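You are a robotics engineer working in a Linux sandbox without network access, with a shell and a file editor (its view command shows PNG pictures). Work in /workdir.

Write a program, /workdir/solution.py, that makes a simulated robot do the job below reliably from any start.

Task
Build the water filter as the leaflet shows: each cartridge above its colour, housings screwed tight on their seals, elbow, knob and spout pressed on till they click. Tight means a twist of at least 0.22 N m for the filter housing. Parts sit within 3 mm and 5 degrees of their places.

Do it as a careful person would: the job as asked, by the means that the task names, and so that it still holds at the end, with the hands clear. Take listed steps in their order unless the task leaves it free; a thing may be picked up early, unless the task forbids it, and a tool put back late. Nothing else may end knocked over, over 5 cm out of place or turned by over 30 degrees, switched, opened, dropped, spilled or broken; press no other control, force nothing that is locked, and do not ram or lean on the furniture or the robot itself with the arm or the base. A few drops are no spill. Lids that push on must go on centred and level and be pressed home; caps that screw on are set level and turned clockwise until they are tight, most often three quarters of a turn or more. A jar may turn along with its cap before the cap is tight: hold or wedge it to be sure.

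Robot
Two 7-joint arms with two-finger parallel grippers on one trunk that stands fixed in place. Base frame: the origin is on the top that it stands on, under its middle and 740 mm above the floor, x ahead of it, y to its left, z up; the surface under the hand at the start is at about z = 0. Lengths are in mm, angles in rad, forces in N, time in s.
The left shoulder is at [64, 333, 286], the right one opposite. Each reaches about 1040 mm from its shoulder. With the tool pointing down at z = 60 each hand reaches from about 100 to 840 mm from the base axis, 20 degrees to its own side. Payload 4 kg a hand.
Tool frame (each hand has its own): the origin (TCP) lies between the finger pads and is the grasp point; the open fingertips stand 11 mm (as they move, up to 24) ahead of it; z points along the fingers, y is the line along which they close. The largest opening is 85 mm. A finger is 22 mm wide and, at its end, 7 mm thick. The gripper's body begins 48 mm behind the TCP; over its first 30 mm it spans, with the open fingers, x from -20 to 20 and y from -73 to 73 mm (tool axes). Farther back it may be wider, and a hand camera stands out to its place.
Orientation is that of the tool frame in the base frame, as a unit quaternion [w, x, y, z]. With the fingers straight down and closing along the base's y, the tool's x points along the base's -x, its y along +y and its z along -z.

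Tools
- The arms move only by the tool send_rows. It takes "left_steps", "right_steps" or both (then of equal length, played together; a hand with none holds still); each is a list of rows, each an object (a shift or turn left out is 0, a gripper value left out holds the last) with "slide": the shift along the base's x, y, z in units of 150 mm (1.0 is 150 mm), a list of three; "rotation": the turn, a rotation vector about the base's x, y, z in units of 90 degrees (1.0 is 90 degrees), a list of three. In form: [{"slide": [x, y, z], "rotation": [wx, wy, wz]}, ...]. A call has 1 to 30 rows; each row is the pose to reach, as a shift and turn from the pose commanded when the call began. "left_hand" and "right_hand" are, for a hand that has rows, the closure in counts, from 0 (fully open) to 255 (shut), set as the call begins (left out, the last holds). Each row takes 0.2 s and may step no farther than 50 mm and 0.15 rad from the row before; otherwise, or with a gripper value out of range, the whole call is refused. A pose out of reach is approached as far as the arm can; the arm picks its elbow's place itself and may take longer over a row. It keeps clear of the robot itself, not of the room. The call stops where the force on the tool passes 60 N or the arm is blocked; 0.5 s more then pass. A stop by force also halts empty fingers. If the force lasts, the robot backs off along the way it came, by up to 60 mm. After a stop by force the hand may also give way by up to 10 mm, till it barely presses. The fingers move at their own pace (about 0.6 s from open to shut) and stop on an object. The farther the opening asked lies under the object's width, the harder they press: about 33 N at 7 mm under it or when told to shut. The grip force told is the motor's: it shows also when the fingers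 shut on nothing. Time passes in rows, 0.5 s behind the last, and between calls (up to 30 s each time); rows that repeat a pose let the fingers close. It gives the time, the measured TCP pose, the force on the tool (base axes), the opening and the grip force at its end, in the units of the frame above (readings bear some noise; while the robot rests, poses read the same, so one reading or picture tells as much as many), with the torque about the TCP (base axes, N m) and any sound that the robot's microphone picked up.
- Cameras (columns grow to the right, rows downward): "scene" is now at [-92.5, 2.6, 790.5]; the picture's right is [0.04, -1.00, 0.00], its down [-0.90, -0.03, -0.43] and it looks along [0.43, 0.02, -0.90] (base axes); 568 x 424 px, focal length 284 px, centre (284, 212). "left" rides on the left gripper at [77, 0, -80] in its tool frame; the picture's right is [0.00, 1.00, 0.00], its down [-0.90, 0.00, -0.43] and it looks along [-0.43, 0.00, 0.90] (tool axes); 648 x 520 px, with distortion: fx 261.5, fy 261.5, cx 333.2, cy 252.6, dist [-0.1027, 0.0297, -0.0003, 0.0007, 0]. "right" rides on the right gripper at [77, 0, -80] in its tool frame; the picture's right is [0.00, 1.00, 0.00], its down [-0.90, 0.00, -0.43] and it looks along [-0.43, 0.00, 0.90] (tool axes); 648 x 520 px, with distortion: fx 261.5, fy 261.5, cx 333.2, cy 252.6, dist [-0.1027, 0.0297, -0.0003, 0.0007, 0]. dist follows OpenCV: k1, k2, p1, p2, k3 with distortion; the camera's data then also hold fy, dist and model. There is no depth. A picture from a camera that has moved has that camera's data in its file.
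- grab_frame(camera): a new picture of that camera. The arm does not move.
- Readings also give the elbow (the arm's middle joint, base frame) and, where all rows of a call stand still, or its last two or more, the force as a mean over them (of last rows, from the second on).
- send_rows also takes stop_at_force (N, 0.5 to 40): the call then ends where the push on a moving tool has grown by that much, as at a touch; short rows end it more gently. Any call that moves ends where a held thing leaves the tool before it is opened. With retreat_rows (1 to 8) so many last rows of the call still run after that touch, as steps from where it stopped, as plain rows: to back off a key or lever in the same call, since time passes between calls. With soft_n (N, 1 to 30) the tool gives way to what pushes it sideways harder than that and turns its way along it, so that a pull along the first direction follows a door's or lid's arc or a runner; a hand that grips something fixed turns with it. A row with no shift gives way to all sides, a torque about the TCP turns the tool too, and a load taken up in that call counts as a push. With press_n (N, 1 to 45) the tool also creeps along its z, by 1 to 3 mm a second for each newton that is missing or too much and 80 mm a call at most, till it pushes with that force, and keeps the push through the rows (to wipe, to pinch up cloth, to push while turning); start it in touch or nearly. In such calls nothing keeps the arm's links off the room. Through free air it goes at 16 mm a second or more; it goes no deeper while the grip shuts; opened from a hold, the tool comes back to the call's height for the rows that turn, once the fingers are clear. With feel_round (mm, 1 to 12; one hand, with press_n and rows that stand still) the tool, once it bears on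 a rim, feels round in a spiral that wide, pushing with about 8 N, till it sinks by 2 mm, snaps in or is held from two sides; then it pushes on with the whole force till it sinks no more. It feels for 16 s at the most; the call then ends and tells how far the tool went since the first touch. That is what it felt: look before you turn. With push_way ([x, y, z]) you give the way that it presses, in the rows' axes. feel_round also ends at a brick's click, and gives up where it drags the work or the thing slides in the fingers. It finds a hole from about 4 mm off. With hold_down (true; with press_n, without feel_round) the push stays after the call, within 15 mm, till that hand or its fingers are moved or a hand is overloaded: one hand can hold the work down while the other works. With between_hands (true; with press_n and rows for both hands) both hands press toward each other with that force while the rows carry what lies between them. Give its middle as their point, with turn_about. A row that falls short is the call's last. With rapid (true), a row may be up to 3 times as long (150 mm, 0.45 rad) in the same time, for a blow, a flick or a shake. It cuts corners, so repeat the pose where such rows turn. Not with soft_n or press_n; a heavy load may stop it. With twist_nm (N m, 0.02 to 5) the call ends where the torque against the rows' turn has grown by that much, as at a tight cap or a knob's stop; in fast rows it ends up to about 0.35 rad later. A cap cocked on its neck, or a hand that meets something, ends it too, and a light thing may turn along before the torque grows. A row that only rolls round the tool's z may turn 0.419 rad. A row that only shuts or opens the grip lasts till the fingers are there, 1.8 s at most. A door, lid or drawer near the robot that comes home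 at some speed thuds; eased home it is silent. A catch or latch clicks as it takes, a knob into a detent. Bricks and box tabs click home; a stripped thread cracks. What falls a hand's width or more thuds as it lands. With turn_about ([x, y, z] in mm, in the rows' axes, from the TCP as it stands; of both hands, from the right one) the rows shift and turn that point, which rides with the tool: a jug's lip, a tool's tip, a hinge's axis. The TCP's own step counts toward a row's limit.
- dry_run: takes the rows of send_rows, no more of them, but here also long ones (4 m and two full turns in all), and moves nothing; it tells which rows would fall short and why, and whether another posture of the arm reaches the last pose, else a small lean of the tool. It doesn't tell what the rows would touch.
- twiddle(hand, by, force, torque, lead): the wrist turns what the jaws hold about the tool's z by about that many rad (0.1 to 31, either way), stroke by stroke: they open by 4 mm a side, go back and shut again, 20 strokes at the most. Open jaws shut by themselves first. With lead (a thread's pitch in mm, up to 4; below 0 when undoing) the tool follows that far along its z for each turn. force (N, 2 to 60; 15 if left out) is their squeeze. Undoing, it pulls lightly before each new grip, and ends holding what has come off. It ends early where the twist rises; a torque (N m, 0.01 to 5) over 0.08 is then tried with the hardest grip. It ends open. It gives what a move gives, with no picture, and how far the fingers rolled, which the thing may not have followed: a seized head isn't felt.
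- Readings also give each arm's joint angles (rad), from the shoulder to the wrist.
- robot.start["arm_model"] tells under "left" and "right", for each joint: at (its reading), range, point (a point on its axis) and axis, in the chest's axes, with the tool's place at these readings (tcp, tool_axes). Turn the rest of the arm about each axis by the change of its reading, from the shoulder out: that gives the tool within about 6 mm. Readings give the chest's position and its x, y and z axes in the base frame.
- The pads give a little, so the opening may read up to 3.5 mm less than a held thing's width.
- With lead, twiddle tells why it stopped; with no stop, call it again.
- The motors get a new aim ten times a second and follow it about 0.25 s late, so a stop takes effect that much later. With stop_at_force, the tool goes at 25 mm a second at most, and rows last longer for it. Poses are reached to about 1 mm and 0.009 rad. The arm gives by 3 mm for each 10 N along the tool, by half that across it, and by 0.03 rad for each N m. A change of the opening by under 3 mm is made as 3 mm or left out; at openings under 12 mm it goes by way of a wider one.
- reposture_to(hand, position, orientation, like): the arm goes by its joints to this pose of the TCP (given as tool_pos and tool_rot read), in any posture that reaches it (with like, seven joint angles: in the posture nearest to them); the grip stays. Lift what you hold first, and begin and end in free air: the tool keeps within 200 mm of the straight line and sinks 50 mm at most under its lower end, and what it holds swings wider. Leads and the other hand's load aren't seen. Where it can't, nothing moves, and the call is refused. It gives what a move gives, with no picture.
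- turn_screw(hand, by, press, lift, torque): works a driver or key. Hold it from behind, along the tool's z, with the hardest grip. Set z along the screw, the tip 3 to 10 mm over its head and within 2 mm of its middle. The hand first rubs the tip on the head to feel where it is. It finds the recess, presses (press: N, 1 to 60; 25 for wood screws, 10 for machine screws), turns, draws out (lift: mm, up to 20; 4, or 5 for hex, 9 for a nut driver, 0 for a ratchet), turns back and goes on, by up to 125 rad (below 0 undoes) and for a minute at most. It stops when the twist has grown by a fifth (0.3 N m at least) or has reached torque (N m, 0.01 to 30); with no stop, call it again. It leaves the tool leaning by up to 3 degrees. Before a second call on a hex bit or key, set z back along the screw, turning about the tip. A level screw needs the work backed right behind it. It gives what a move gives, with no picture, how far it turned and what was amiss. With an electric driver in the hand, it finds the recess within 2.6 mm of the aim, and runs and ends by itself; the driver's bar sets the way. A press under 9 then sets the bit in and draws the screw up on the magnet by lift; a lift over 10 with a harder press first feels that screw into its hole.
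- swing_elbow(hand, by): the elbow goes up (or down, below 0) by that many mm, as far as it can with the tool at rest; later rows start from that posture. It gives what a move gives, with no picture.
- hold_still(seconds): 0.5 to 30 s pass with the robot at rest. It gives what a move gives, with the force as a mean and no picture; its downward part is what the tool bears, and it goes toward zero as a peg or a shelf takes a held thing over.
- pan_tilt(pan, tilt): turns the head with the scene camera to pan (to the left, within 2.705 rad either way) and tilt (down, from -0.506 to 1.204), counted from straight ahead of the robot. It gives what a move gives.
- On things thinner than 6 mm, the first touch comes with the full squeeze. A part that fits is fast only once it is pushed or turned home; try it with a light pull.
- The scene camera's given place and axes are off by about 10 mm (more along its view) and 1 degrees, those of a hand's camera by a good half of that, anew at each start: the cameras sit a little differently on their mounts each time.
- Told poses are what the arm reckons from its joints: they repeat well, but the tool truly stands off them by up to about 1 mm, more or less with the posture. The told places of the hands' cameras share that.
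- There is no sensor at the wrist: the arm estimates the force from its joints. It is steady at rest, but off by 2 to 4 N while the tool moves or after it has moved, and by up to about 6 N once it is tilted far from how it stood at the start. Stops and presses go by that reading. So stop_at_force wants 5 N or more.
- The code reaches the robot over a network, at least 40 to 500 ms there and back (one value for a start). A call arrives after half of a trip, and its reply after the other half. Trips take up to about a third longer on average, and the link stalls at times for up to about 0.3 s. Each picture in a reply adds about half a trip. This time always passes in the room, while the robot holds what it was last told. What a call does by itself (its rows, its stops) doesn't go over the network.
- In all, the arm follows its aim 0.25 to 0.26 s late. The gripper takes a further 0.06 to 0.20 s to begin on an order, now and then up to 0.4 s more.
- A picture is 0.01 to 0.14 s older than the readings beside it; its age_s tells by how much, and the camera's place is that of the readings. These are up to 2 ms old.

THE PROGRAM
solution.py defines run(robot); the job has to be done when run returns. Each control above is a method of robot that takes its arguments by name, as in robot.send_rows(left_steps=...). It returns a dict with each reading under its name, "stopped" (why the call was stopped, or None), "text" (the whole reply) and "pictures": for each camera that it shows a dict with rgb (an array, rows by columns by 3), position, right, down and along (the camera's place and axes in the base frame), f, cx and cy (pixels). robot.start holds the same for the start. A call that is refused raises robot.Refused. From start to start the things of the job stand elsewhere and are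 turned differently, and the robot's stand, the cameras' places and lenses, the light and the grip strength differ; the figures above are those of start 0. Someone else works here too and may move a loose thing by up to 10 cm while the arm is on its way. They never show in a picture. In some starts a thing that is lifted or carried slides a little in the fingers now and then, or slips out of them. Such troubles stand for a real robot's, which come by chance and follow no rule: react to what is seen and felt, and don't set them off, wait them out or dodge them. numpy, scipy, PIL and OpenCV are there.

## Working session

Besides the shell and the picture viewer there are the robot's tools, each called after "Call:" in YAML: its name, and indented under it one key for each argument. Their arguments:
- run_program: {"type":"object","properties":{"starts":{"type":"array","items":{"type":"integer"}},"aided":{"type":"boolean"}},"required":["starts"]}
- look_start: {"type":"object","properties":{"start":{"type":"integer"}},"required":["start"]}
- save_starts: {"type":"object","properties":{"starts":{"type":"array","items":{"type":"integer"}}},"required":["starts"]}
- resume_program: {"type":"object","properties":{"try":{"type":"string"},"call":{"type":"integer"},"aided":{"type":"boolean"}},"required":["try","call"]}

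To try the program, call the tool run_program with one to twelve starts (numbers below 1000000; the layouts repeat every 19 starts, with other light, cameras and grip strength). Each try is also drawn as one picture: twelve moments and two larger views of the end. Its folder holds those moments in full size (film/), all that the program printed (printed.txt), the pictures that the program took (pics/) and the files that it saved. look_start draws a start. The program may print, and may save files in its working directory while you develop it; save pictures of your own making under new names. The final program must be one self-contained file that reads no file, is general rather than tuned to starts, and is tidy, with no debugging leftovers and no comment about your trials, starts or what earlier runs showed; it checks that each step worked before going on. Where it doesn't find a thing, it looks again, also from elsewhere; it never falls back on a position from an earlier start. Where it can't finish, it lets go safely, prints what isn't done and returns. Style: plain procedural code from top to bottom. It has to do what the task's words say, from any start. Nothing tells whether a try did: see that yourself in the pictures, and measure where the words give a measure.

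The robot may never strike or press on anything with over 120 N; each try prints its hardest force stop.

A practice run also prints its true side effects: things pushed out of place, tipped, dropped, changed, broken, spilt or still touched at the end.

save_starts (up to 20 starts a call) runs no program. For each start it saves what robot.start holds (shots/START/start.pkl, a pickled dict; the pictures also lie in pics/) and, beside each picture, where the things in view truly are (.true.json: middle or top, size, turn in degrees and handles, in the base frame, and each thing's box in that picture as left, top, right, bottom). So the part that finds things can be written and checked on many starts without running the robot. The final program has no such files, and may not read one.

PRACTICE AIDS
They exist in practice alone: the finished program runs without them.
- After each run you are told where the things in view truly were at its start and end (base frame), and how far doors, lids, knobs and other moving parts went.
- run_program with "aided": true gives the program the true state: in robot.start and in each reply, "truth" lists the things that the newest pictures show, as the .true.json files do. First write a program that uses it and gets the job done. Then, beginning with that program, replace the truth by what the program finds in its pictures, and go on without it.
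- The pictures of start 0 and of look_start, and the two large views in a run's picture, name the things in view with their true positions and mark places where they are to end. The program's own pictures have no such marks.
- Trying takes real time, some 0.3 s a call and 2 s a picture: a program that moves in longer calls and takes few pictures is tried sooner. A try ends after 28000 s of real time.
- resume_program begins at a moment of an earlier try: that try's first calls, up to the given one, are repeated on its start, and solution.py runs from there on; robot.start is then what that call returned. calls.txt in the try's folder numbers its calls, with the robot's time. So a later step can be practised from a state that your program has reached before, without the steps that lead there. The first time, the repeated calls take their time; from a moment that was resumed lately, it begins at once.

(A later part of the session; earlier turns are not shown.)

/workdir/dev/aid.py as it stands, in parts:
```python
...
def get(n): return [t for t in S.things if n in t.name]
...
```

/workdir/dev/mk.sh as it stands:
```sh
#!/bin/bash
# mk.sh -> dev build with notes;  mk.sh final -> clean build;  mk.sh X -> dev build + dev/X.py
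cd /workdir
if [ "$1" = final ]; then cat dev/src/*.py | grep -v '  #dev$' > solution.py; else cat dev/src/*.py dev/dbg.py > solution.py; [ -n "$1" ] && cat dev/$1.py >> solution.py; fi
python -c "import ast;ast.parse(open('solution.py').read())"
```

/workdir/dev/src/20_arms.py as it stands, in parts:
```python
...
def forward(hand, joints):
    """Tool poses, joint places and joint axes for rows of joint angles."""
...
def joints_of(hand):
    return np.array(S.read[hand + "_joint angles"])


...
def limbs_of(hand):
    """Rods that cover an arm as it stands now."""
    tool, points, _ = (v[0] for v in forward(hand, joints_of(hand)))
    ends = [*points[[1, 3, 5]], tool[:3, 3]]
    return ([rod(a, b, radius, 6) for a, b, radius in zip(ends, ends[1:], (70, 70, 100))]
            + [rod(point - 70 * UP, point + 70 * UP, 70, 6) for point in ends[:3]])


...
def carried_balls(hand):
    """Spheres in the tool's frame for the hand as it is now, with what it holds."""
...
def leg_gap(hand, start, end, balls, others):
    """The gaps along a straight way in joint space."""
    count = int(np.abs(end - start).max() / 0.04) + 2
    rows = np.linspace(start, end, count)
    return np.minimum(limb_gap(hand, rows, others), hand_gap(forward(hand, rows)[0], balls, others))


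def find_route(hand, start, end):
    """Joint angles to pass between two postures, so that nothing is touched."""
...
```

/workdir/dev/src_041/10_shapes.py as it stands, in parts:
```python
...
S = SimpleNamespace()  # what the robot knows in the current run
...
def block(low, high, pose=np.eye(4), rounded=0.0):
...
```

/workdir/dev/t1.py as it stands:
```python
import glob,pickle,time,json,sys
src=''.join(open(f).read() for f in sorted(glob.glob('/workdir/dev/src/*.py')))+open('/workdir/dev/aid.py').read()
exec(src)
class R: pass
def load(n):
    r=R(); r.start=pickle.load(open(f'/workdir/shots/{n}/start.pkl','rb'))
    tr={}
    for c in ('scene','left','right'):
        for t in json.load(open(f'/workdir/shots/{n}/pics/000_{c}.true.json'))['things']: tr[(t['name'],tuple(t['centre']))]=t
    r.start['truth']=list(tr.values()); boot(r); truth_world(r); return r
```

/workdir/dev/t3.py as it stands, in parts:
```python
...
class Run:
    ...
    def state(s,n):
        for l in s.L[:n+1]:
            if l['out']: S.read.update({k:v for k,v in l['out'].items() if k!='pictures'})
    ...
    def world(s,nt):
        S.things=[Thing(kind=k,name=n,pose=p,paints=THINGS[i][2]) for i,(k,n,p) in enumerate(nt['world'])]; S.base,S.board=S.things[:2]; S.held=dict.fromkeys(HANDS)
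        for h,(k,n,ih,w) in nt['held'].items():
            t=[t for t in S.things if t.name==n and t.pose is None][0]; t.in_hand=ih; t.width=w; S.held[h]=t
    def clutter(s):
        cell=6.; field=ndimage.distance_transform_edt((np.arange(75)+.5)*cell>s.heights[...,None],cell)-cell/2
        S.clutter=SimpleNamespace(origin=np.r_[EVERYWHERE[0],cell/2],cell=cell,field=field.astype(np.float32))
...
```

```bash
cd /workdir/dev; cat src/50_job.py
```

```text
# ---------------------------------------------------------------- handling parts

DOWN = [0, 0, -1]
ENTRY = {"seal": 4, "cartridge": 16, "housing": 6, "knob": 12, "elbow": 14, "spout": 14}  # a part meets its place this high


def refind(hand, thing):
    """Measures a part from where the hand is; gives up the approach if it or a neighbour has been moved."""
    view = look(hand)
    moved = [other for other in S.things if other.kind in TAKES and other.pose is not None and other.seat is None
             and other is not thing and seems_gone(other, view)]
    if not confirm(thing, [view]):
        moved.append(thing)
    for other in moved:
        lose(other)
    if moved:
        raise Setback(f"the {moved[0].name} is not where it was")


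def pick_up(thing, pick):
    hand, grip = pick.hand, pick.grip
    S.hand = hand
    set_width(hand, pick.opening)
    travel(hand, pick.joints, back(thing.pose @ pick.hold, 50))
    for distance in (25, 0):
        refind(hand, thing)
        tool = back(thing.pose @ pick.hold, distance)
        if glide(hand, tool, 6, stop_at_force=25)["stopped"] and np.linalg.norm(tool_pose(hand)[:3, 3] - tool[:3, 3]) > 3:
            lose(thing)
            raise Setback(f"the hand met something on its way to the {thing.name}")
    set_width(hand, 0)
    if abs(width_of(hand) - grip.width - 1) > 4:
        set_width(hand, pick.opening)
        lose(thing)
        raise Setback(f"the {thing.name} was not gripped as meant")
    view, tool = look(hand), tool_pose(hand)
    thing.pose, thing.width = tool @ inverse(pick.hold), width_of(hand)
    if thing.kind != "seal":  # a seal centres itself between the pads
        confirm(thing, [view], 1)
    thing.in_hand, thing.pose, S.held[hand] = inverse(tool) @ thing.pose, None, thing
    thing.looks, share = fit_held(hand, view, thing.in_hand)
    note("looks", thing, tool @ thing.looks, share)  #dev
    glide(hand, shift(z=50) @ tool, 8)


def fit_held(hand, view, start, slide=(0, 0, 0)):
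    """Fits the held part's pose in the tool's frame, from a start that is slid and swung between the pads."""
    thing, tool = S.held[hand], tool_pose(hand)
    pinch = shift(z=tip_reach(thing.width) - 8)
    start = pinch @ twist([slide[0], 0, slide[1], 0, slide[2], 0]) @ inverse(pinch) @ start
    spread = [1, 0.4, 1, 3, 5, 3] if thing.kind in ("seal", "spout") else [1, 0.3, 1, 0.7, 5, 0.7]
    pose, share = fit([view], thing, tool @ start, spread, (8, 6, 4, 3, 2, 2), tool @ pinch)
    return inverse(tool) @ pose, share


def measure_held(hand, view):
    """Looks whether the part has slid or swung between the fingers since it was gripped, and allows for that."""
    thing, tool = S.held[hand], tool_pose(hand)
    unmoved = fit([view], thing, tool @ thing.looks, np.full(6, 0.01), (2,))[1]
    fits = []
    for slide in product((0, -6, 6), (0, -6, 6), (0, -14, 14)):
        if max([unmoved] + [share for _, share in fits]) < 0.7:
            fits.append(fit_held(hand, view, thing.looks, slide))
    looks, share = max(fits, key=lambda pair: pair[1], default=(None, 0))
    note(f"held {len(fits)} prior", thing, tool @ thing.in_hand, unmoved)  #dev
    if share > max(unmoved + 0.15, 0.35):
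        thing.in_hand, thing.looks = looks @ inverse(thing.looks) @ thing.in_hand, looks
        view.held = [(thing, tool @ looks)]
        note("SLID", thing, tool @ thing.in_hand, share)  #dev


def carry(hand, targets, costs, support):
    """Takes the held part over the best of the targets, lines it up just above it, and gives that target."""
    thing = S.held[hand]
    measure_held(hand, look(hand))
    put = choose_put(hand, thing, thing.in_hand, thing.width, targets, costs)
    if not put:
        raise Setback(f"the {thing.name} cannot be put down as it is held")
    target = put.target
    travel(hand, put.joints, shift(z=RISE[thing.kind]) @ target @ inverse(thing.in_hand))
    if support is None and thing.kind not in ROUND and target[2, 2] > 0.9:
        support = S.board
    low = ENTRY[thing.kind] * (support is not None) + 4
    for height in (low + 4, low):
        view = look(hand)
        measure_held(hand, view)
        if support:
            before = support.pose
            if not confirm(support, [view], 0.7):
                relocate(support)
                raise Setback(f"the {support.name} is not where it was")
            target = support.pose @ inverse(before) @ target
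        tool = target @ inverse(thing.in_hand)
        glide(hand, shift(z=max(tool_pose(hand)[2, 3] - tool[2, 3], height)) @ tool)
        glide(hand, shift(z=height) @ tool, 8)
    return target, support


def height_over(hand, target):
    return (tool_pose(hand) @ S.held[hand].in_hand)[2, 3] - target[2, 3]


def press(hand, force, **options):
    """Presses straight down, and tells whether something clicked."""
    return "snap" in str(send(hand, stand_still(8), press_n=force, push_way=DOWN, **options).get("heard"))


def lower(hand, target, into_hole):
    """Sets the held part down, feeling for the hole if it meets a rim. Tells whether it clicked."""
    thing = S.held[hand]
    clicked = "snap" in str(glide(hand, shift(z=-1) @ target @ inverse(thing.in_hand), 1.5, stop_at_force=8).get("heard"))
    if height_over(hand, target) > 3:
        clicked |= press(hand, 10, feel_round=5) if into_hole else press(hand, 6)
    if height_over(hand, target) > 4:
        measure_held(hand, look(hand))
    if height_over(hand, target) > 4:
        raise Setback(f"the {thing.name} does not go down into its place")
    return clicked


def let_go(hand, pose, spare=10):
    thing, S.held[hand] = S.held[hand], None
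    thing.pose = pose
    set_width(hand, thing.width + spare)


def draw_back(hand):
    glide(hand, back(tool_pose(hand), 50), 10)


def set_aside(hand, targets, costs):
    """Leaves the held part at one of these resting places."""
    thing = S.held[hand]
    target, support = carry(hand, targets, costs, None)
    lower(hand, target, support is not None)
    let_go(hand, target)
    draw_back(hand)
    refind(hand, thing)


def get_clear():
    """After a setback: takes the working hand out of what it was in, and sets down what it holds."""
    hand = S.hand
    thing, tool = S.held[hand], tool_pose(hand)
    if thing:
        if tool[2, 3] < 250:
            glide(hand, shift(z=RISE[thing.kind]) @ tool, 8)
        set_aside(hand, *resting_places(thing, tool @ thing.in_hand))
    elif tool[2, 3] < 200:
        draw_back(hand)


def give_up():
    """Leaves the hands empty; a part that finds no resting place is set down on what is under it."""
    try:
        get_clear()
    except Setback:
        hand = S.hand
        if S.held[hand]:
            glide(hand, shift(z=-tool_pose(hand)[2, 3]) @ tool_pose(hand), 5, stop_at_force=8)
            let_go(hand, None)
        draw_back(hand)


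# ---------------------------------------------------------------- seating parts

def lies_flat(hand, seal):
    """Whether the seal shows dark on the deck in front of its neck, and nothing of it shows behind the neck's rim."""
    view = look(hand)
    centre = seal.pose[:3, 3]
    angles = np.radians(heading(eye(view)[:3, 3] - centre) + np.linspace(-40, 40, 17))
    arc = np.c_[np.cos(angles), np.sin(angles), 0 * angles]
    spots, seen = sight(view, centre + np.array([25.3 * arc + 3 * UP, -24.5 * arc + 17.5 * UP]))
    front, behind = (light[shown] for light, shown in zip(sample(view.colour[..., 0], spots), seen))
    note(f"flat {seen.sum(1)} {np.sort(front)[[0, len(front) // 2, -1]] if len(front) else 0} {np.sort(behind)[[0, len(behind) // 2, -1]] if len(behind) else 0}", seal, seal.pose, 0)  #dev
    return seen.sum(1).min() > 5 and np.percentile(behind, 20) > np.percentile(front, 80) + 0.65


def pat(hand, seal, angle):
    """Presses a seal down with a fingertip on either side of the neck, in that direction."""
    ways = list(product((0, 180), (0, -15, 15)))
    tools = [shift(*seal.pose[:3, 3] + 45 * UP) @ turn("z", angle + 90 + flip) @ turn("y", 180 - tilt) @ shift(z=-tip_reach(46))
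             for flip, tilt in ways]
    set_width(hand, 46)
    if go_to_one_of(hand, tools, [abs(tilt) / 3 for _, tilt in ways], 5):
        above = tool_pose(hand)
        glide(hand, shift(z=-38) @ above, 2.5, stop_at_force=10)
        glide(hand, shift(z=25) @ above, 10)


def seat_seal(hand, seal, target):
    """Hooks the seal's far side over the neck, draws it snug and lets it drop. If it hangs askew, pats it down."""
    level = target @ inverse(seal.in_hand)
    tool, away = hooked(level, seal.in_hand), unit((target - level)[:3, 3] * [1, 1, 0])
    for beyond, height, step in ((4, 8, 8), (4, 0, 2), (-3, 0, 1)):
        glide(hand, shift(*(beyond * away + height * UP)) @ tool, step)
    let_go(hand, shift(z=DECK - target[2, 3]) @ target, 7)
    glide(hand, shift(z=65) @ level, 8)
    for angle in (0, 90, 45, 135, 0):
        if lies_flat(hand, seal):
            return
        pat(hand, seal, heading(away) + angle)
    lose(seal)
    raise Setback("the seal does not lie flat round its neck")


def seat_cartridge(hand, cartridge, target):
    lower(hand, target, True)
    press(hand, 8)
    let_go(hand, target)
    draw_back(hand)


def roll(hand, angle):
    tool = tool_pose(hand)
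    send(hand, [(np.zeros(3), tool[:3, 2] * angle * k / 8) for k in range(1, 9)])


def seat_housing(hand, housing, target):
    """Sets the housing level on the thread and turns it clockwise till it is tight, which takes two turns."""
    lower(hand, target, True)
    let_go(hand, target)
    grips = [target @ grip.tool for grip in grips_of("housing")[0]]
    glide(hand, min(grips, key=lambda tool: angle_between(tool[:3, 0], tool_pose(hand)[:3, 0])))
    rolled = 0
    for _ in range(4):
        reply = call("twiddle", hand=hand, by=16, force=30, torque=0.35, lead=3)
        rolled += reply["fingers rolled"]
        if "torque asked for" in str(reply["stopped"]) and rolled > 11.5:
            break
        if rolled > 25:
            break
    if not 11.5 < rolled <= 25:
        call("twiddle", hand=hand, by=-min(rolled + 2, 16), force=30, lead=-3)
        set_width(hand, 70)
        raise Setback("the housing does not come tight")
    housing.pose = shift(z=-6) @ target
    if joints_of(hand)[6] * S.arms[hand].axes[6] @ S.arms[hand].tool[:3, 2] > 2.5:  # the wrist is near its stop
        roll(hand, -0.4)
    set_width(hand, 0)
    roll(hand, 0.2)
    set_width(hand, 70)
    draw_back(hand)


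def seat_click(hand, part, target):
    """Presses a part home with the grip; if the fingers slide first, with the fingertips on its shoulder."""
    clicked = lower(hand, target, True) or any(press(hand, force) for force in (16, 22, 28))
    tool = tool_pose(hand)
    let_go(hand, shift(z=-1) @ target)
    draw_back(hand)
    if not clicked:
        if part.kind == "spout":
            tool = shift(z=38) @ target @ inverse(part.in_hand)
            glide(hand, back(tool, 50))
            glide(hand, tool, 8)
            set_width(hand, 13)
        else:
            top = target @ shift(z=SHAPES[part.kind][part.kind == "elbow"].points[:, 2].max())
            set_width(hand, 0)
            glide(hand, shift(*(top[:3, 3] - tool[:3, 3] - (tip_reach(0) + 4) * tool[:3, 2])) @ tool, 8)
        clicked = any(press(hand, force) for force in (20, 30, 40))
        glide(hand, shift(z=6) @ tool_pose(hand), 3)
        set_width(hand, 35)
        draw_back(hand)
    if not clicked:
        raise Setback(f"the {part.name} did not click")


SEATING = {"seal": seat_seal, "cartridge": seat_cartridge, "housing": seat_housing,
           "knob": seat_click, "elbow": seat_click, "spout": seat_click}


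def check_seated(hand, part):
    """Looks, if need be from several sides, whether the part sits in its place on the base, which may have shifted."""
    part.seat, views = inverse(S.base.pose) @ part.pose, [look(hand)]
    if not confirm(S.base, views, 1.5):
        relocate(S.base)
    for angle in (0, 120, 240):
        pose, share = fit(views, part, part.pose, [1, 1, 1, 1.5, 1.5, 5], (6, 4, 3, 2, 2))
        note("seated", part, pose, share)  #dev
        if share > 0.35 and np.linalg.norm(middle_of(part.kind, pose) - middle_of(part.kind, part.pose)) < 4:
            return
        x, y = (part.pose @ turn("z", angle) @ shift(90))[:2, 3]
        views = look_down(hands_for(y), x, y, 330)
    part.seat = None
    lose(part)
    raise Setback(f"the {part.name} is not seen in its place")


def next_move(parts, goals):
    """The part, of some that are alike, that is easiest to take on to the goals, and its next move.

    Other loose parts are moved first if they would get walled in, or if they leave no room for a grip.
    """
    for part in S.things:
        if part.pose is None and (part in parts or part.last_seen is not None):
            search(part)
    others = [other for other in S.things if other.kind in TAKES and other.pose is not None and other.seat is None
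              and other not in parts]
    for other in others if parts[0].kind == "cartridge" else ():
        move = other.kind != "cartridge" and gets_walled_in(other) and plan_clearing(other)
        if move:
            return other, move
    options = []
    for part in sorted(parts, key=lambda part: (part.pose[2, 2] < 0.9, distance_between(part, S.base))):
        if not any(move and move.last for _, move in options):
            options.append((part, plan_next_move(part, goals())))
    for other in sorted(others, key=lambda other: distance_between(other, parts[0])):
        if not any(move for _, move in options) and distance_between(other, parts[0]) < 130:
            options.append((other, plan_clearing(other)))
    options = [(part, move) for part, move in options if move]
    if not options:
        raise Setback(f"no grip found for the {parts[0].name}")
    return min(options, key=lambda option: option[1].cost)


def install(name, place_on_base):
    """Takes one of the loose parts of that name to a place on the base and seats it. Tells whether that worked."""
    parts = [part for part in S.things if part.name == name and part.seat is None]

    def goals():
        goal = S.base.pose @ place_on_base
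        return turned_round(goal) if parts[0].kind in ROUND else [goal]

    setbacks, stuck = 0, False
    for _ in range(16):
        try:
            if stuck:
                get_clear()
            stuck = False
            part, move = next_move(parts, goals)
            hand = move.pick.hand
            note(f"move {part.name} {hand} {move.pick.grip.family} open {move.pick.opening} last {move.last} cost {move.cost:.1f}")  #dev
            pick_up(part, move.pick)
            if move.last:
                SEATING[part.kind](hand, part, carry(hand, goals(), np.zeros(len(goals())), S.base)[0])
                check_seated(hand, part)
                return True
            set_aside(hand, move.targets, move.costs)
            parts = [part] if part in parts else parts
        except Setback as why:
            print(f"{name}: {why}")
            note(f"SETBACK {why}")  #dev
            setbacks, stuck = setbacks + 1, True
            if setbacks > 6:
                break
    return False


# ---------------------------------------------------------------- the job

THINGS = [("base", "filter base", ("white",)), ("board", "seal board", ("orange",)),
          *[("housing", "housing", ("blue", "pale blue"))] * 3,
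          *[("cartridge", f"{paint} cartridge", (paint,)) for paint in ("orange", "black", "white")],
          ("knob", "knob", ("red",)), ("elbow", "elbow", ("blue",)), *[("seal", "seal", ("black",))] * 3,
          ("spout", "spout", ("grey",))]


class Thing(SimpleNamespace):
    """A thing on the table. Its pose is None while it is held or lost; its seat is its pose on the base."""
    __eq__ = object.__eq__
    pose = in_hand = looks = width = seat = last_seen = None


def begin(robot):
    S.robot, S.read, S.dice = robot, dict(robot.start), np.random.default_rng(0)
    S.arms = {hand: learn_arm(robot.start["arm_model"][hand], np.array(robot.start["chest position"])) for hand in HANDS}
    S.tints = {camera: [] for camera in ("scene", *HANDS)}
    S.mounts = {camera: np.zeros(6) for camera in S.tints}
    S.things = [Thing(kind=kind, name=name, paints=paints) for kind, name, paints in THINGS]
    S.base, S.board = S.things[:2]
    S.held, S.hand, S.clutter = dict.fromkeys(HANDS), "left", None


def steps_of_job(colours):
    """The leaflet's steps: each part's name and where it is let down on the base."""
    return ([("seal", shift(0, y, NECK_TOP + 2)) for y in NECKS]
            + [(f"{colour} cartridge", shift(0, y, DECK)) for colour, y in zip(colours, NECKS)]
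            + [("housing", shift(0, y, 45)) for y in NECKS]
            + [("knob", shift(*STEM, 39)), ("elbow", shift(*INLET, 37) @ turn("z", 180)),
               ("spout", shift(*OUTLET, 37) @ turn("z", 180))])


def run(robot):
    begin(robot)
    for _ in range(3):
        try:
            find_base_from_head()
            survey()
            steps = steps_of_job(read_bars())
            break
        except Setback as why:
            print("Looking round:", why)
            note(f"SETBACK {why}")  #dev
    else:
        print("Not done: nothing is built")
        return
    while steps and install(*steps[0]):
        steps.pop(0)
    try:
        if steps:
            print("Not done:", ", ".join(name for name, _ in steps))
            give_up()
        for hand in HANDS:
            park(hand)
    except Setback as why:
        print("Could not draw back:", why)
```

```bash
cd /workdir/dev; cat t3.py; cat a3.py; ls ../runs | tail -30; grep -n -i "clear way" ../runs/042*/dbg.txt ../runs/042*/printed.txt
```

```text
# viewer for runs made with dev/dbg.py
exec(open('/workdir/dev/t2.py').read())
import re,os
def note(*a): pass
def note_call(*a): pass
class Run:
    def __init__(s,name):
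        s.dir=glob.glob(f'/workdir/runs/{name}')[0]; s.L=pickle.load(open(s.dir+'/log.pkl','rb')); r=R(); r.start=s.L[0]['out']
        if 'arm_model' not in r.start: r.start['arm_model']=pickle.load(open('/workdir/shots/0/start.pkl','rb'))['arm_model']
        begin(r); S.wall=500; S.furniture=[]
        if os.path.exists(s.dir+'/notes.pkl'):
            d=pickle.load(open(s.dir+'/notes.pkl','rb')); s.notes=d['notes']; S.mounts=d['mounts']; S.wall=d['wall']; S.base_place=d['base_place']; s.heights=d['heights']
        else:
            l=[l for l in open(s.dir+'/dbg.txt') if ' mounts ' in l][0]; S.mounts=eval(l[l.index('{'):l.index('}')+1],{'array':np.array})
        s.pics=[i for i,l in enumerate(s.L) if l['name']=='grab_frame']
        for i in s.pics[:16]: s.view(i)
    def state(s,n):
        for l in s.L[:n+1]:
            if l['out']: S.read.update({k:v for k,v in l['out'].items() if k!='pictures'})
    def view(s,n):
        s.state(n); (c,p),=s.L[n]['out']['pictures'].items(); v=make_view(c,{**p,'rgb':cv2.imdecode(p['rgb'],1)}); v.truth=s.L[n]['out'].get('truth'); return v
    def world(s,nt):
        S.things=[Thing(kind=k,name=n,pose=p,paints=THINGS[i][2]) for i,(k,n,p) in enumerate(nt['world'])]; S.base,S.board=S.things[:2]; S.held=dict.fromkeys(HANDS)
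        for h,(k,n,ih,w) in nt['held'].items():
            t=[t for t in S.things if t.name==n and t.pose is None][0]; t.in_hand=ih; t.width=w; S.held[h]=t
    def clutter(s):
        cell=6.; field=ndimage.distance_transform_edt((np.arange(75)+.5)*cell>s.heights[...,None],cell)-cell/2
        S.clutter=SimpleNamespace(origin=np.r_[EVERYWHERE[0],cell/2],cell=cell,field=field.astype(np.float32))
    def show(s,pic,pat='',scale=2,pad=30,crop=True):
        nts=[nt for nt in s.notes if nt['pic']==pic and re.search(pat,nt['text']+' '+nt['name']) and nt['pose'] is not None]
        if nts: s.world(nts[-1])
        v=s.view(pic); T=[]
        for nt in nts:
            c=[t for t in S.things if t.name==nt['name']]; t=min(c,key=lambda t:-1 if t.pose is None else np.linalg.norm(t.pose[:3,3]-nt['pose'][:3,3])); T.append((t,nt['pose']))
        im=cv2.resize(v.rgb,None,fx=scale,fy=scale,interpolation=cv2.INTER_CUBIC); al=[]
        for t,p in T:
            e=edges_of(v,t,p,2)
            if e:
                al.append(e.spots)
                for u,o,w in zip(e.spots,e.offsets,e.weights): cv2.circle(im,tuple(int(round(x)) for x in (u+.5)*scale-.5),1,(255,0,0) if w>.5 and abs(o)<1.2 else (255,255,0),-1)
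        if crop and al:
            al=np.vstack(al); a=np.maximum((al.min(0)-pad)*scale,0).astype(int); b=((al.max(0)+pad)*scale).astype(int); im=im[a[1]:b[1],a[0]:b[0]]
        return im
# offline job on a surveyed world
exec(open('t3.py').read())
def wload(k):
    f=f'worlds/{k}.pkl'
    if not os.path.exists(f):
        d=sorted(g for g in glob.glob('/workdir/runs/027_start*') if int(g.split('start')[1])%19==k)[0]
        n=pickle.load(open(d+'/notes.pkl','rb')); L=pickle.load(open(d+'/log.pkl','rb')); rd={}
        for l in L:
            if l['out']: rd.update({a:b for a,b in l['out'].items() if a!='pictures'})
        pickle.dump(dict(world=[x for x in n['notes'] if x['text']=='found'][-1]['world'],heights=n['heights'],wall=n['wall'],base_place=n['base_place'],read=rd,start=L[0]['out']),open(f,'wb'))
    w=pickle.load(open(f,'rb')); r=R(); r.start=w['start']; begin(r); S.read=dict(w['read']); S.wall=w['wall']; S.base_place=w['base_place']
    for t,(a,b,p) in zip(S.things,w['world']): t.pose=p
    r.heights=w['heights']; Run.clutter(r); S.heights=w['heights']; x=S.base_place[0]; S.furniture=[block((x+380,-900,0),(1200,900,1200))]
def offline(k,verbose=False):
    wload(k); out=[]; T=0
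    for name,pl in steps_of_job(['white','black','orange']):
        parts=[p for p in S.things if p.name==name and p.seat is None]
        goals=lambda: turned_round(S.base.pose@pl) if parts[0].kind in ROUND else [S.base.pose@pl]
        s=name[:5]+':'; t0=time.process_time()
        for _ in range(6):
            try: part,m=next_move(parts,goals)
            except Setback as e: s+='FAIL'; part=parts[0]; break
            put=choose_put(m.pick.hand,part,inverse(m.pick.hold),m.pick.grip.width,m.targets,m.costs)
            s+=f'{m.pick.hand[0]}{m.pick.grip.tilt}({m.cost:.0f})'; S.read[m.pick.hand+'_joint angles']=put.joints
            if m.last: break
            part.pose=put.target; parts=[part] if part in parts else parts; s+='<'+part.name[:5]+'>' if part not in parts else ''
        part.pose=S.base.pose@pl@shift(z={'seal':-16.7,'housing':-6}.get(part.kind,0)); part.seat=pl; dt=time.process_time()-t0
        out.append(s+(f'[{dt:.0f}s]' if dt>8 else ''))
    print(k,' '.join(out),flush=True)
if __name__=='__main__':
    for k in sys.argv[1:]: offline(int(k))
029_start7
030_start7
031_start7
032_start7
033_start0
034_start0
035_start0
035_start19
036_start0
037_start0
038_start0
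039_start0
040_start0
041_start0
041_start19
041_start38
041_start57
042_start3
042_start38
042_start4
042_start5
042_start6
042_start7
043_start19
043_start38
043_start57
044_start38
044_start57
045_start19
045_start57
../runs/042_start5/dbg.txt:259: 804 p798 1717.7 SETBACK no clear way for the left arm
../runs/042_start38/printed.txt:1:Could not get a view: no clear way for the left arm
../runs/042_start38/printed.txt:5:Could not get a view: no clear way for the left arm
../runs/042_start38/printed.txt:6:Could not get a view: no clear way for the left arm
../runs/042_start38/printed.txt:7:Could not get a view: no clear way for the left arm
../runs/042_start38/printed.txt:9:Could not get a view: no clear way for the left arm
../runs/042_start38/printed.txt:10:Could not get a view: no clear way for the left arm
../runs/042_start38/printed.txt:11:Could not get a view: no clear way for the left arm
../runs/042_start38/printed.txt:12:Could not get a view: no clear way for the left arm
../runs/042_start38/printed.txt:14:Could not get a view: no clear way for the left arm
../runs/042_start5/printed.txt:2:elbow: no clear way for the left arm
```

```bash
cd /workdir/dev; cat t2.py | head -40; cat a2.py; grep -n -B6 -A12 "SETBACK no clear" ../runs/042_start5/dbg.txt | cut -c1-220
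```

```text
exec(open('/workdir/dev/t1.py').read())
SURV=['023_start0','023_start3']+[f'024_start{s}' for s in (1,2,4,9,10,12,14,17)]
def vload(run):
    """views of a logged run; S.true = things by truth"""
    L=pickle.load(open(f'/workdir/runs/{run}/log.pkl','rb')); r=R(); r.start=L[0]['out']; boot(r)
    S.tints={c:[] for c in ('scene',*HANDS)}; S.mounts={c:np.zeros(6) for c in ('scene',*HANDS)}
    V=[]; tr={}
    for l in L:
        o=l['out']
        if not o: continue
        if l['name']!='grab_frame': S.read.update({k:v for k,v in o.items() if k!='pictures'})
        for t in o.get('truth') or []:
            if not any(u['name']==t['name'] and np.linalg.norm(np.subtract(u['centre'],t['centre']))<4 for u in tr.values()): tr[len(tr)]=t
        for c,p in (o.get('pictures') or {}).items(): V.append(make_view(c,p)); V[-1].truth=o.get('truth')
    S.raw=list(tr.values()); S.true=truth_things(S.raw)
    return V
def save(f,im): cv2.imwrite(f,np.ascontiguousarray(np.clip(im,0,255).astype(np.uint8)[:,:,::-1] if im.ndim==3 else np.clip(im,0,255).astype(np.uint8)))
def tile(ims,c):
    h=max(i.shape[0] for i in ims); w=max(i.shape[1] for i in ims); o=np.zeros((h*((len(ims)+c-1)//c),w*c,3),np.uint8)
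    for k,i in enumerate(ims): o[k//c*h:k//c*h+i.shape[0],k%c*w:k%c*w+i.shape[1]]=np.clip(i if i.ndim==3 else i[...,None],0,255)
    return o
def overlay(v,things,scale=3,reach=2,crop=True,pad=20):
    im=cv2.resize(v.rgb,None,fx=scale,fy=scale,interpolation=cv2.INTER_CUBIC); al=[]
    for t in things:
        e=edges_of(v,t,t.pose,reach)
        if e:
            al.append(e.spots)
            for u,n,o,w in zip(e.spots,e.normals,e.offsets,e.weights):
                cv2.circle(im,tuple(int(round(x)) for x in (u+.5)*scale-.5),1,(255,0,0) if w>.5 and abs(o)<1.2 else (255,255,0),-1)
    if crop and al:
        al=np.vstack(al); a=np.maximum((al.min(0)-pad)*scale,0).astype(int); b=((al.max(0)+pad)*scale).astype(int); im=im[a[1]:b[1],a[0]:b[0]]
    return im
def tget(k): return [t for t in S.true if t.kind==k]
def cload(run):
    """views with calibrated mounts and fitted poses"""
    V=vload(run); M=pickle.load(open('/workdir/dev/sf2.pkl','rb'))[2]; P=pickle.load(open('/workdir/dev/sf3.pkl','rb'))[1][run]
    S.mounts=M[run]; S.mounts.setdefault('scene',np.zeros(6))
    for t in S.true:
        c=[p for n,p in P if n==t.name and np.linalg.norm(p[:3,3]-t.pose[:3,3])<20]
        if c: t.pose=c[0]
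# replay the survey's thinking on logged views
exec(open('t3.py').read())
def resurvey(name):
    global scan_table
    r=Run(name); begin(S.robot); S.base_place=r_bp=pickle.load(open(r.dir+'/notes.pkl','rb'))['base_place']; S.furniture=[None]
    V=[r.view(i) for i in r.pics]; V=[v for v in V if v.camera!='scene'][:12]
    truth=[t for v in V for t in v.truth]
    scan_table=lambda off=0: V if off==0 else []
    t0=time.process_time(); survey(); out=[]
    TN={'housing':'filter housing','seal':'housing seal','white cartridge':'sediment cartridge','black cartridge':'carbon cartridge','orange cartridge':'mineral cartridge','knob':'valve knob','elbow':'inlet elbow','spout':'swivel spout'}
    for t in S.things:
        if t.pose is None: out.append(t.name+' MISSING'); continue
        m=(t.pose@shift(*{'elbow':(8.75,0,21),'spout':(22.5,0,65),'base':(0,0,25),'board':(0,0,12),'housing':(0,0,46),'cartridge':(0,0,40),'knob':(0,0,11.5),'seal':(0,0,2.5)}[t.kind]))[:3,3]
        d=min((m-u['centre'] for u in truth if u['name']==TN.get(t.name,t.name)),key=np.linalg.norm)
        if np.linalg.norm(d)>1.8 or t.kind=='base': out.append(f'{t.name} {d.round(1)}')
    print(name,round(time.process_time()-t0),out,flush=True)
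    pickle.dump(dict(world=[(t.kind,t.name,t.pose) for t in S.things],heights=S.dev_heights,wall=S.wall,base_place=S.base_place,read=S.read,start=S.robot.start),open(f'worlds/{int(name.split("start")[1])%19}.pkl','wb'))
if __name__=='__main__':
    for n in sys.argv[1:]: resurvey(n)
253- 789 p789 1688.7 held 0 prior elbow 0.89 at 261.5,-76.5,67.0 tilt 0.1 yaw 46.5 | err 0.5,0.5,1.0 true tilt 1 yaw 138.0
254- 789 p789 1688.7 confirm seal board 0.68 at 251.0,66.9,12.0 tilt 0.0 yaw 1.3 | err -0.0,0.9,0.0 true tilt 0 yaw -89.0
255- 792 p792 1692.2 held 0 prior elbow 0.87 at 260.7,-78.0,53.8 tilt 0.4 yaw 46.0 | err -0.3,-0.0,0.8 true tilt 0 yaw 137.0
256- 792 p792 1692.2 confirm seal board 0.70 at 250.7,66.8,12.0 tilt 0.0 yaw 1.3 | err -0.3,0.8,0.0 true tilt 0 yaw -89.0
257- 798 p798 1702.4 confirm elbow 1.00 at 260.2,-75.7,32.0 tilt 0.0 yaw 48.2 | err -0.8,1.3,1.0 true tilt 0 yaw 138.0
258- 798 p798 1702.4 move elbow left (0, 0, 0, 270) open 58.5 last True cost 2.6
259: 804 p798 1717.7 SETBACK no clear way for the left arm
260- 804 p798 1717.7 move elbow left (0, 0, 0, 270) open 58.5 last True cost 2.6
261- 823 p823 1765.2 confirm elbow 0.93 at 260.7,-77.1,32.0 tilt 0.0 yaw 48.1 | err -0.3,-0.1,1.0 true tilt 0 yaw 138.0
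262- 825 p825 1768.2 confirm elbow 0.95 at 261.3,-76.9,32.0 tilt 0.0 yaw 48.5 | err 0.3,0.1,1.0 true tilt 0 yaw 138.0
263- 827 p825 1773.0   send_rows left {'left_hand': 255} p [261.0, -77.4, 55.3] F [-2.9, -1.5, 3.0] w 34.4   
264- 828 p828 1773.0 confirm elbow 0.96 at 261.0,-77.1,32.0 tilt 0.1 yaw 49.1 | err 0.0,0.9,1.0 true tilt 1 yaw 138.0
265- 828 p828 1773.0 looks elbow 0.95 at 260.4,-76.5,32.9 tilt 1.1 yaw 49.2 | err -0.6,1.5,1.9 true tilt 1 yaw 138.0
266- 830 p830 1776.3 held 0 prior elbow 0.90 at 261.3,-77.5,82.9 tilt 0.1 yaw 49.1 | err 0.3,0.5,1.9 true tilt 1 yaw 138.0
267- 839 p839 1792.2 held 0 prior elbow 0.89 at 355.3,203.2,92.8 tilt 0.2 yaw 179.8 | err -1.7,0.2,0.8 true tilt 1 yaw -91.0
268- 839 p839 1792.2 confirm filter base 0.98 at 364.3,60.3,25.0 tilt 0.0 yaw 0.2 | err -0.7,0.3,0.0 true tilt 0 yaw -90.0
269- 842 p842 1795.8 held 0 prior elbow 0.91 at 354.8,203.1,80.0 tilt 0.3 yaw -179.5 | err -0.2,0.1,2.0 true tilt 1 yaw -91.0
270- 842 p842 1795.8 confirm filter base 1.00 at 365.0,60.3,25.0 tilt 0.0 yaw 0.3 | err -0.0,0.3,0.0 true tilt 0 yaw -90.0
271- 846 p842 1805.5   send_rows left {'press_n': 16} p [355.7, 203.2, 81.6] F [-2.8, -2.1, 15.4] w 34.8 snap  
```

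```bash
cd /workdir/dev; cp -r src src_045; ./mk.sh; head -3 t1.py; cat > c3.py <<'E'
exec(open('t3.py').read())
r=Run('042_start5')
nt=[n for n in r.notes if n['n']<=804][-1]; r.world(nt); r.clutter(); S.furniture=[block((S.base_place[0]+380,-900,0),(1200,900,1200))]
for i in range(797,823): l=r.L[i]; print(i,l['name'],l['args'].get('hand'),np.round(l['args'].get('like',[]),2))
r.state(804)
print(joints_of('left'),joints_of('right'))
end=np.array(r.L[822]['args']['like']); hand='left'
balls,others=carried_balls(hand),limbs_of('right')
for q in (joints_of(hand),end): print(leg_gap(hand,q,q,balls,others)[0], forward(hand,q)[1][0,[3,5]])
ok=0
for k in range(10):
    t0=time.time()
    try: print(len(find_route(hand,joints_of(hand),end)),time.time()-t0)
    except Setback: print('fail',time.time()-t0)
print(leg_gap(hand,joints_of(hand),end,balls,others).round(0))
E
python c3.py
```

```text
import glob,pickle,time,json,sys
src=''.join(open(f).read() for f in sorted(glob.glob('/workdir/dev/src/*.py')))+open('/workdir/dev/aid.py').read()
exec(src)
797 send_rows None []
798 grab_frame None []
799 send_rows None []
800 reposture_to right [ 1.42  0.63 -0.04  1.63  0.75  1.19  0.34]
801 reposture_to right [ 1.3   0.49 -0.04  1.37  0.87  1.22  0.34]
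802 reposture_to right [ 1.18  0.34 -0.04  1.12  0.99  1.24  0.34]
803 reposture_to right [ 1.06  0.19 -0.04  0.86  1.11  1.27  0.34]
804 reposture_to right [ 0.94  0.04 -0.04  0.6   1.23  1.3   0.34]
805 send_rows None []
806 reposture_to left [ 1.22 -0.02 -1.37  0.91 -0.41  1.3   2.24]
807 reposture_to left [ 1.21 -0.08 -1.38  1.22 -0.32  1.3   2.35]
808 reposture_to left [ 1.2  -0.15 -1.39  1.53 -0.23  1.31  2.47]
809 reposture_to left [ 1.09 -0.12 -1.41  1.67 -0.38  1.4   2.25]
810 reposture_to left [ 0.95 -0.12 -1.41  1.81 -0.57  1.51  2.08]
811 reposture_to left [ 0.82 -0.13 -1.41  1.95 -0.77  1.62  1.91]
812 reposture_to left [ 0.69 -0.13 -1.4   2.08 -0.96  1.73  1.73]
813 reposture_to left [ 0.56 -0.14 -1.4   2.22 -1.16  1.83  1.56]
814 reposture_to left [ 0.42 -0.14 -1.4   2.36 -1.36  1.94  1.38]
815 reposture_to left [ 0.57  0.05 -1.27  2.31 -1.1   1.7   1.51]
816 reposture_to left [ 0.59  0.13 -1.17  2.26 -0.85  1.61  1.66]
817 reposture_to left [ 0.61  0.22 -1.06  2.2  -0.59  1.51  1.81]
818 reposture_to left [ 0.63  0.3  -0.96  2.15 -0.34  1.41  1.96]
819 reposture_to left [ 0.65  0.39 -0.86  2.1  -0.08  1.32  2.12]
820 reposture_to left [ 0.66  0.47 -0.75  2.05  0.17  1.22  2.27]
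821 reposture_to left [ 0.69  0.57 -0.68  1.9   0.32  1.04  2.3 ]
822 reposture_to left [ 0.74  0.66 -0.57  1.76  0.46  0.85  2.35]
[ 1.23  0.04 -1.36  0.6  -0.51  1.29  2.12] [0.99 0.04 0.01 0.6  1.23 1.3  0.33]
40.0 [[ 73.97 321.94 706.37]
 [-76.75 224.18 964.4 ]]
32.504955131732814 [[254.11 162.81 619.64]
 [260.37 -75.63 414.8 ]]
5 7.770891427993774
6 7.350824594497681
6 6.229976177215576
4 6.596426248550415
fail 7.738505125045776
4 7.731431484222412
5 4.9960997104644775
fail 8.07369065284729
fail 5.035005807876587
fail 6.357242107391357
[  40.   40.   30.   -1.  -31.  -59.  -82. -106. -118. -112.  -87.  -62.  -38.  -21.   -3.   15.   30.   12.    2.    1.  -10.  -12.   -2.   15.   38.   40.   40.   40.
   40.   40.   33.]
```

```bash
cd /workdir/runs; grep -n -i "slip\|left the tool\|leaves\|thud" */dbg.txt | cut -c1-230 | head -30; grep -c "^.*move " 042*/dbg.txt; grep -h "SLID" 042*/dbg.txt | cut -c1-170
```

```text
028_start0/dbg.txt:228: 315 p313  876.9   send_rows right {'right_hand': 73} p [346.7, -227.3, 245.7] F [-0.3, -0.5, 0.3] w 61.2 thud, thud  
028_start1/dbg.txt:89: 132 p127  308.1   send_rows left {} p [264.8, -74.7, 88.9] F [-0.5, -0.6, 0.9] w 45.9  stopped in row 3 (left hand): the held thing left the tool; the commanded pose is now the measured one 
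028_start16/dbg.txt:86: 111 p108  222.2   send_rows right {} p [351.0, 253.2, 76.4] F [-1.3, -0.6, -0.9] w 0.0  stopped in row 3 (right hand): the held thing left the tool; the commanded pose is now the measured one 
028_start16/dbg.txt:87: 111 p108  222.2 SETBACK the seal slipped out of the fingers
041_start57/dbg.txt:2:   6 p000   15.1   send_rows right {} p [231.0, 78.5, 68.0] F [0.8, 0.5, -0.2] w 0.0  stopped in row 4 (right hand): the held thing left the tool; the commanded pose is now the measured one 
042_start38/dbg.txt:62: 222 p220  380.3   reposture_to right {} p [306.2, 26.9, 101.3] F [1.1, -0.5, -2.0] w 0.0  stopped (right hand): the held thing left the tool; the commanded pose is now the measured one 
042_start38/dbg.txt:63: 222 p220  380.3 SETBACK the seal slipped out of the fingers
042_start6/dbg.txt:68: 211 p210  379.3   reposture_to right {} p [367.0, 132.7, 112.7] F [-2.5, 0.4, 0.3] w 0.0  stopped (right hand): the held thing left the tool; the commanded pose is now the measured one 
042_start6/dbg.txt:69: 211 p210  379.3 SETBACK the seal slipped out of the fingers
044_start38/dbg.txt:2:  12 p007   21.1   send_rows right {} p [263.1, -244.0, 115.7] F [1.2, 0.1, -0.9] w 0.0  stopped in row 6 (right hand): the held thing left the tool; the commanded pose is now the measured one 
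044_start38/dbg.txt:11: 147 p142  194.1   send_rows right {} p [261.5, -242.1, 119.0] F [0.4, 0.5, -1.5] w 0.0  stopped in row 6 (right hand): the held thing left the tool; the commanded pose is now the measured one 
045_start57/dbg.txt:2:  15 p014   24.0   send_rows right {} p [230.8, 78.3, 150.6] F [0.0, -0.6, 0.1] w 0.0 thud stopped in row 3 (right hand): the held thing left the tool; the commanded pose is now the measured one 
045_start57/dbg.txt:3:  23 p019   34.2   send_rows right {'right_hand': 255} p [232.3, -6.3, 42.4] F [0.3, 1.6, 0.2] w 0.0  stopped in row 1 (right hand): the held thing left the tool; the commanded pose is now the measured one 
042_start3/dbg.txt:4
042_start38/dbg.txt:2
042_start4/dbg.txt:16
042_start5/dbg.txt:20
042_start6/dbg.txt:8
042_start7/dbg.txt:16
 301 p301  453.2 SLID black cartridge 0.79 at 365.0,60.7,94.6 tilt 7.4 yaw -29.5 | err 1.0,1.7,-3.4 true tilt 1 yaw -71.0
 456 p456  739.9 SLID housing 0.86 at 369.5,-190.5,151.1 tilt 2.5 yaw 60.3 | err 0.5,0.5,1.1 true tilt 0 yaw 150.0
 323 p323  609.6 SLID black cartridge 0.69 at 364.4,61.5,96.0 tilt 3.1 yaw 59.8 | err -0.6,1.5,-2.0 true tilt 0 yaw 90.0
 886 p886 1889.6 SLID spout 0.77 at 254.5,-166.4,46.4 tilt 89.4 yaw 91.2 | err -0.5,0.6,3.4 true tilt 92 yaw 50.0
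 400 p400  645.6 SLID housing 0.68 at 126.5,-131.8,150.9 tilt 4.9 yaw -60.0 | err -2.5,0.2,0.9 true tilt 2 yaw 30.0
 479 p479  846.4 SLID housing 0.79 at 129.6,-130.4,151.1 tilt 0.3 yaw -29.8 | err -0.4,1.6,1.1 true tilt 2 yaw 60.0
 514 p514  899.4 SLID housing 0.78 at 363.3,62.0,188.7 tilt 0.9 yaw 30.1 | err -0.7,3.0,-1.3 true tilt 0 yaw 114.0
 561 p561 1043.2 SLID housing 0.83 at 265.5,289.9,53.5 tilt 0.1 yaw 180.0 | err -1.5,-0.1,-0.5 true tilt 1 yaw -85.0
 684 p684 1318.8 SLID elbow 0.77 at 234.9,-138.4,64.6 tilt 14.8 yaw 84.6 | err -2.1,1.6,0.6 true tilt 19 yaw 155.0
 768 p768 1446.4 SLID spout 0.84 at 367.4,-81.3,137.1 tilt 4.7 yaw 178.3 | err 1.4,3.7,0.1 true tilt 2 yaw -92.0
```

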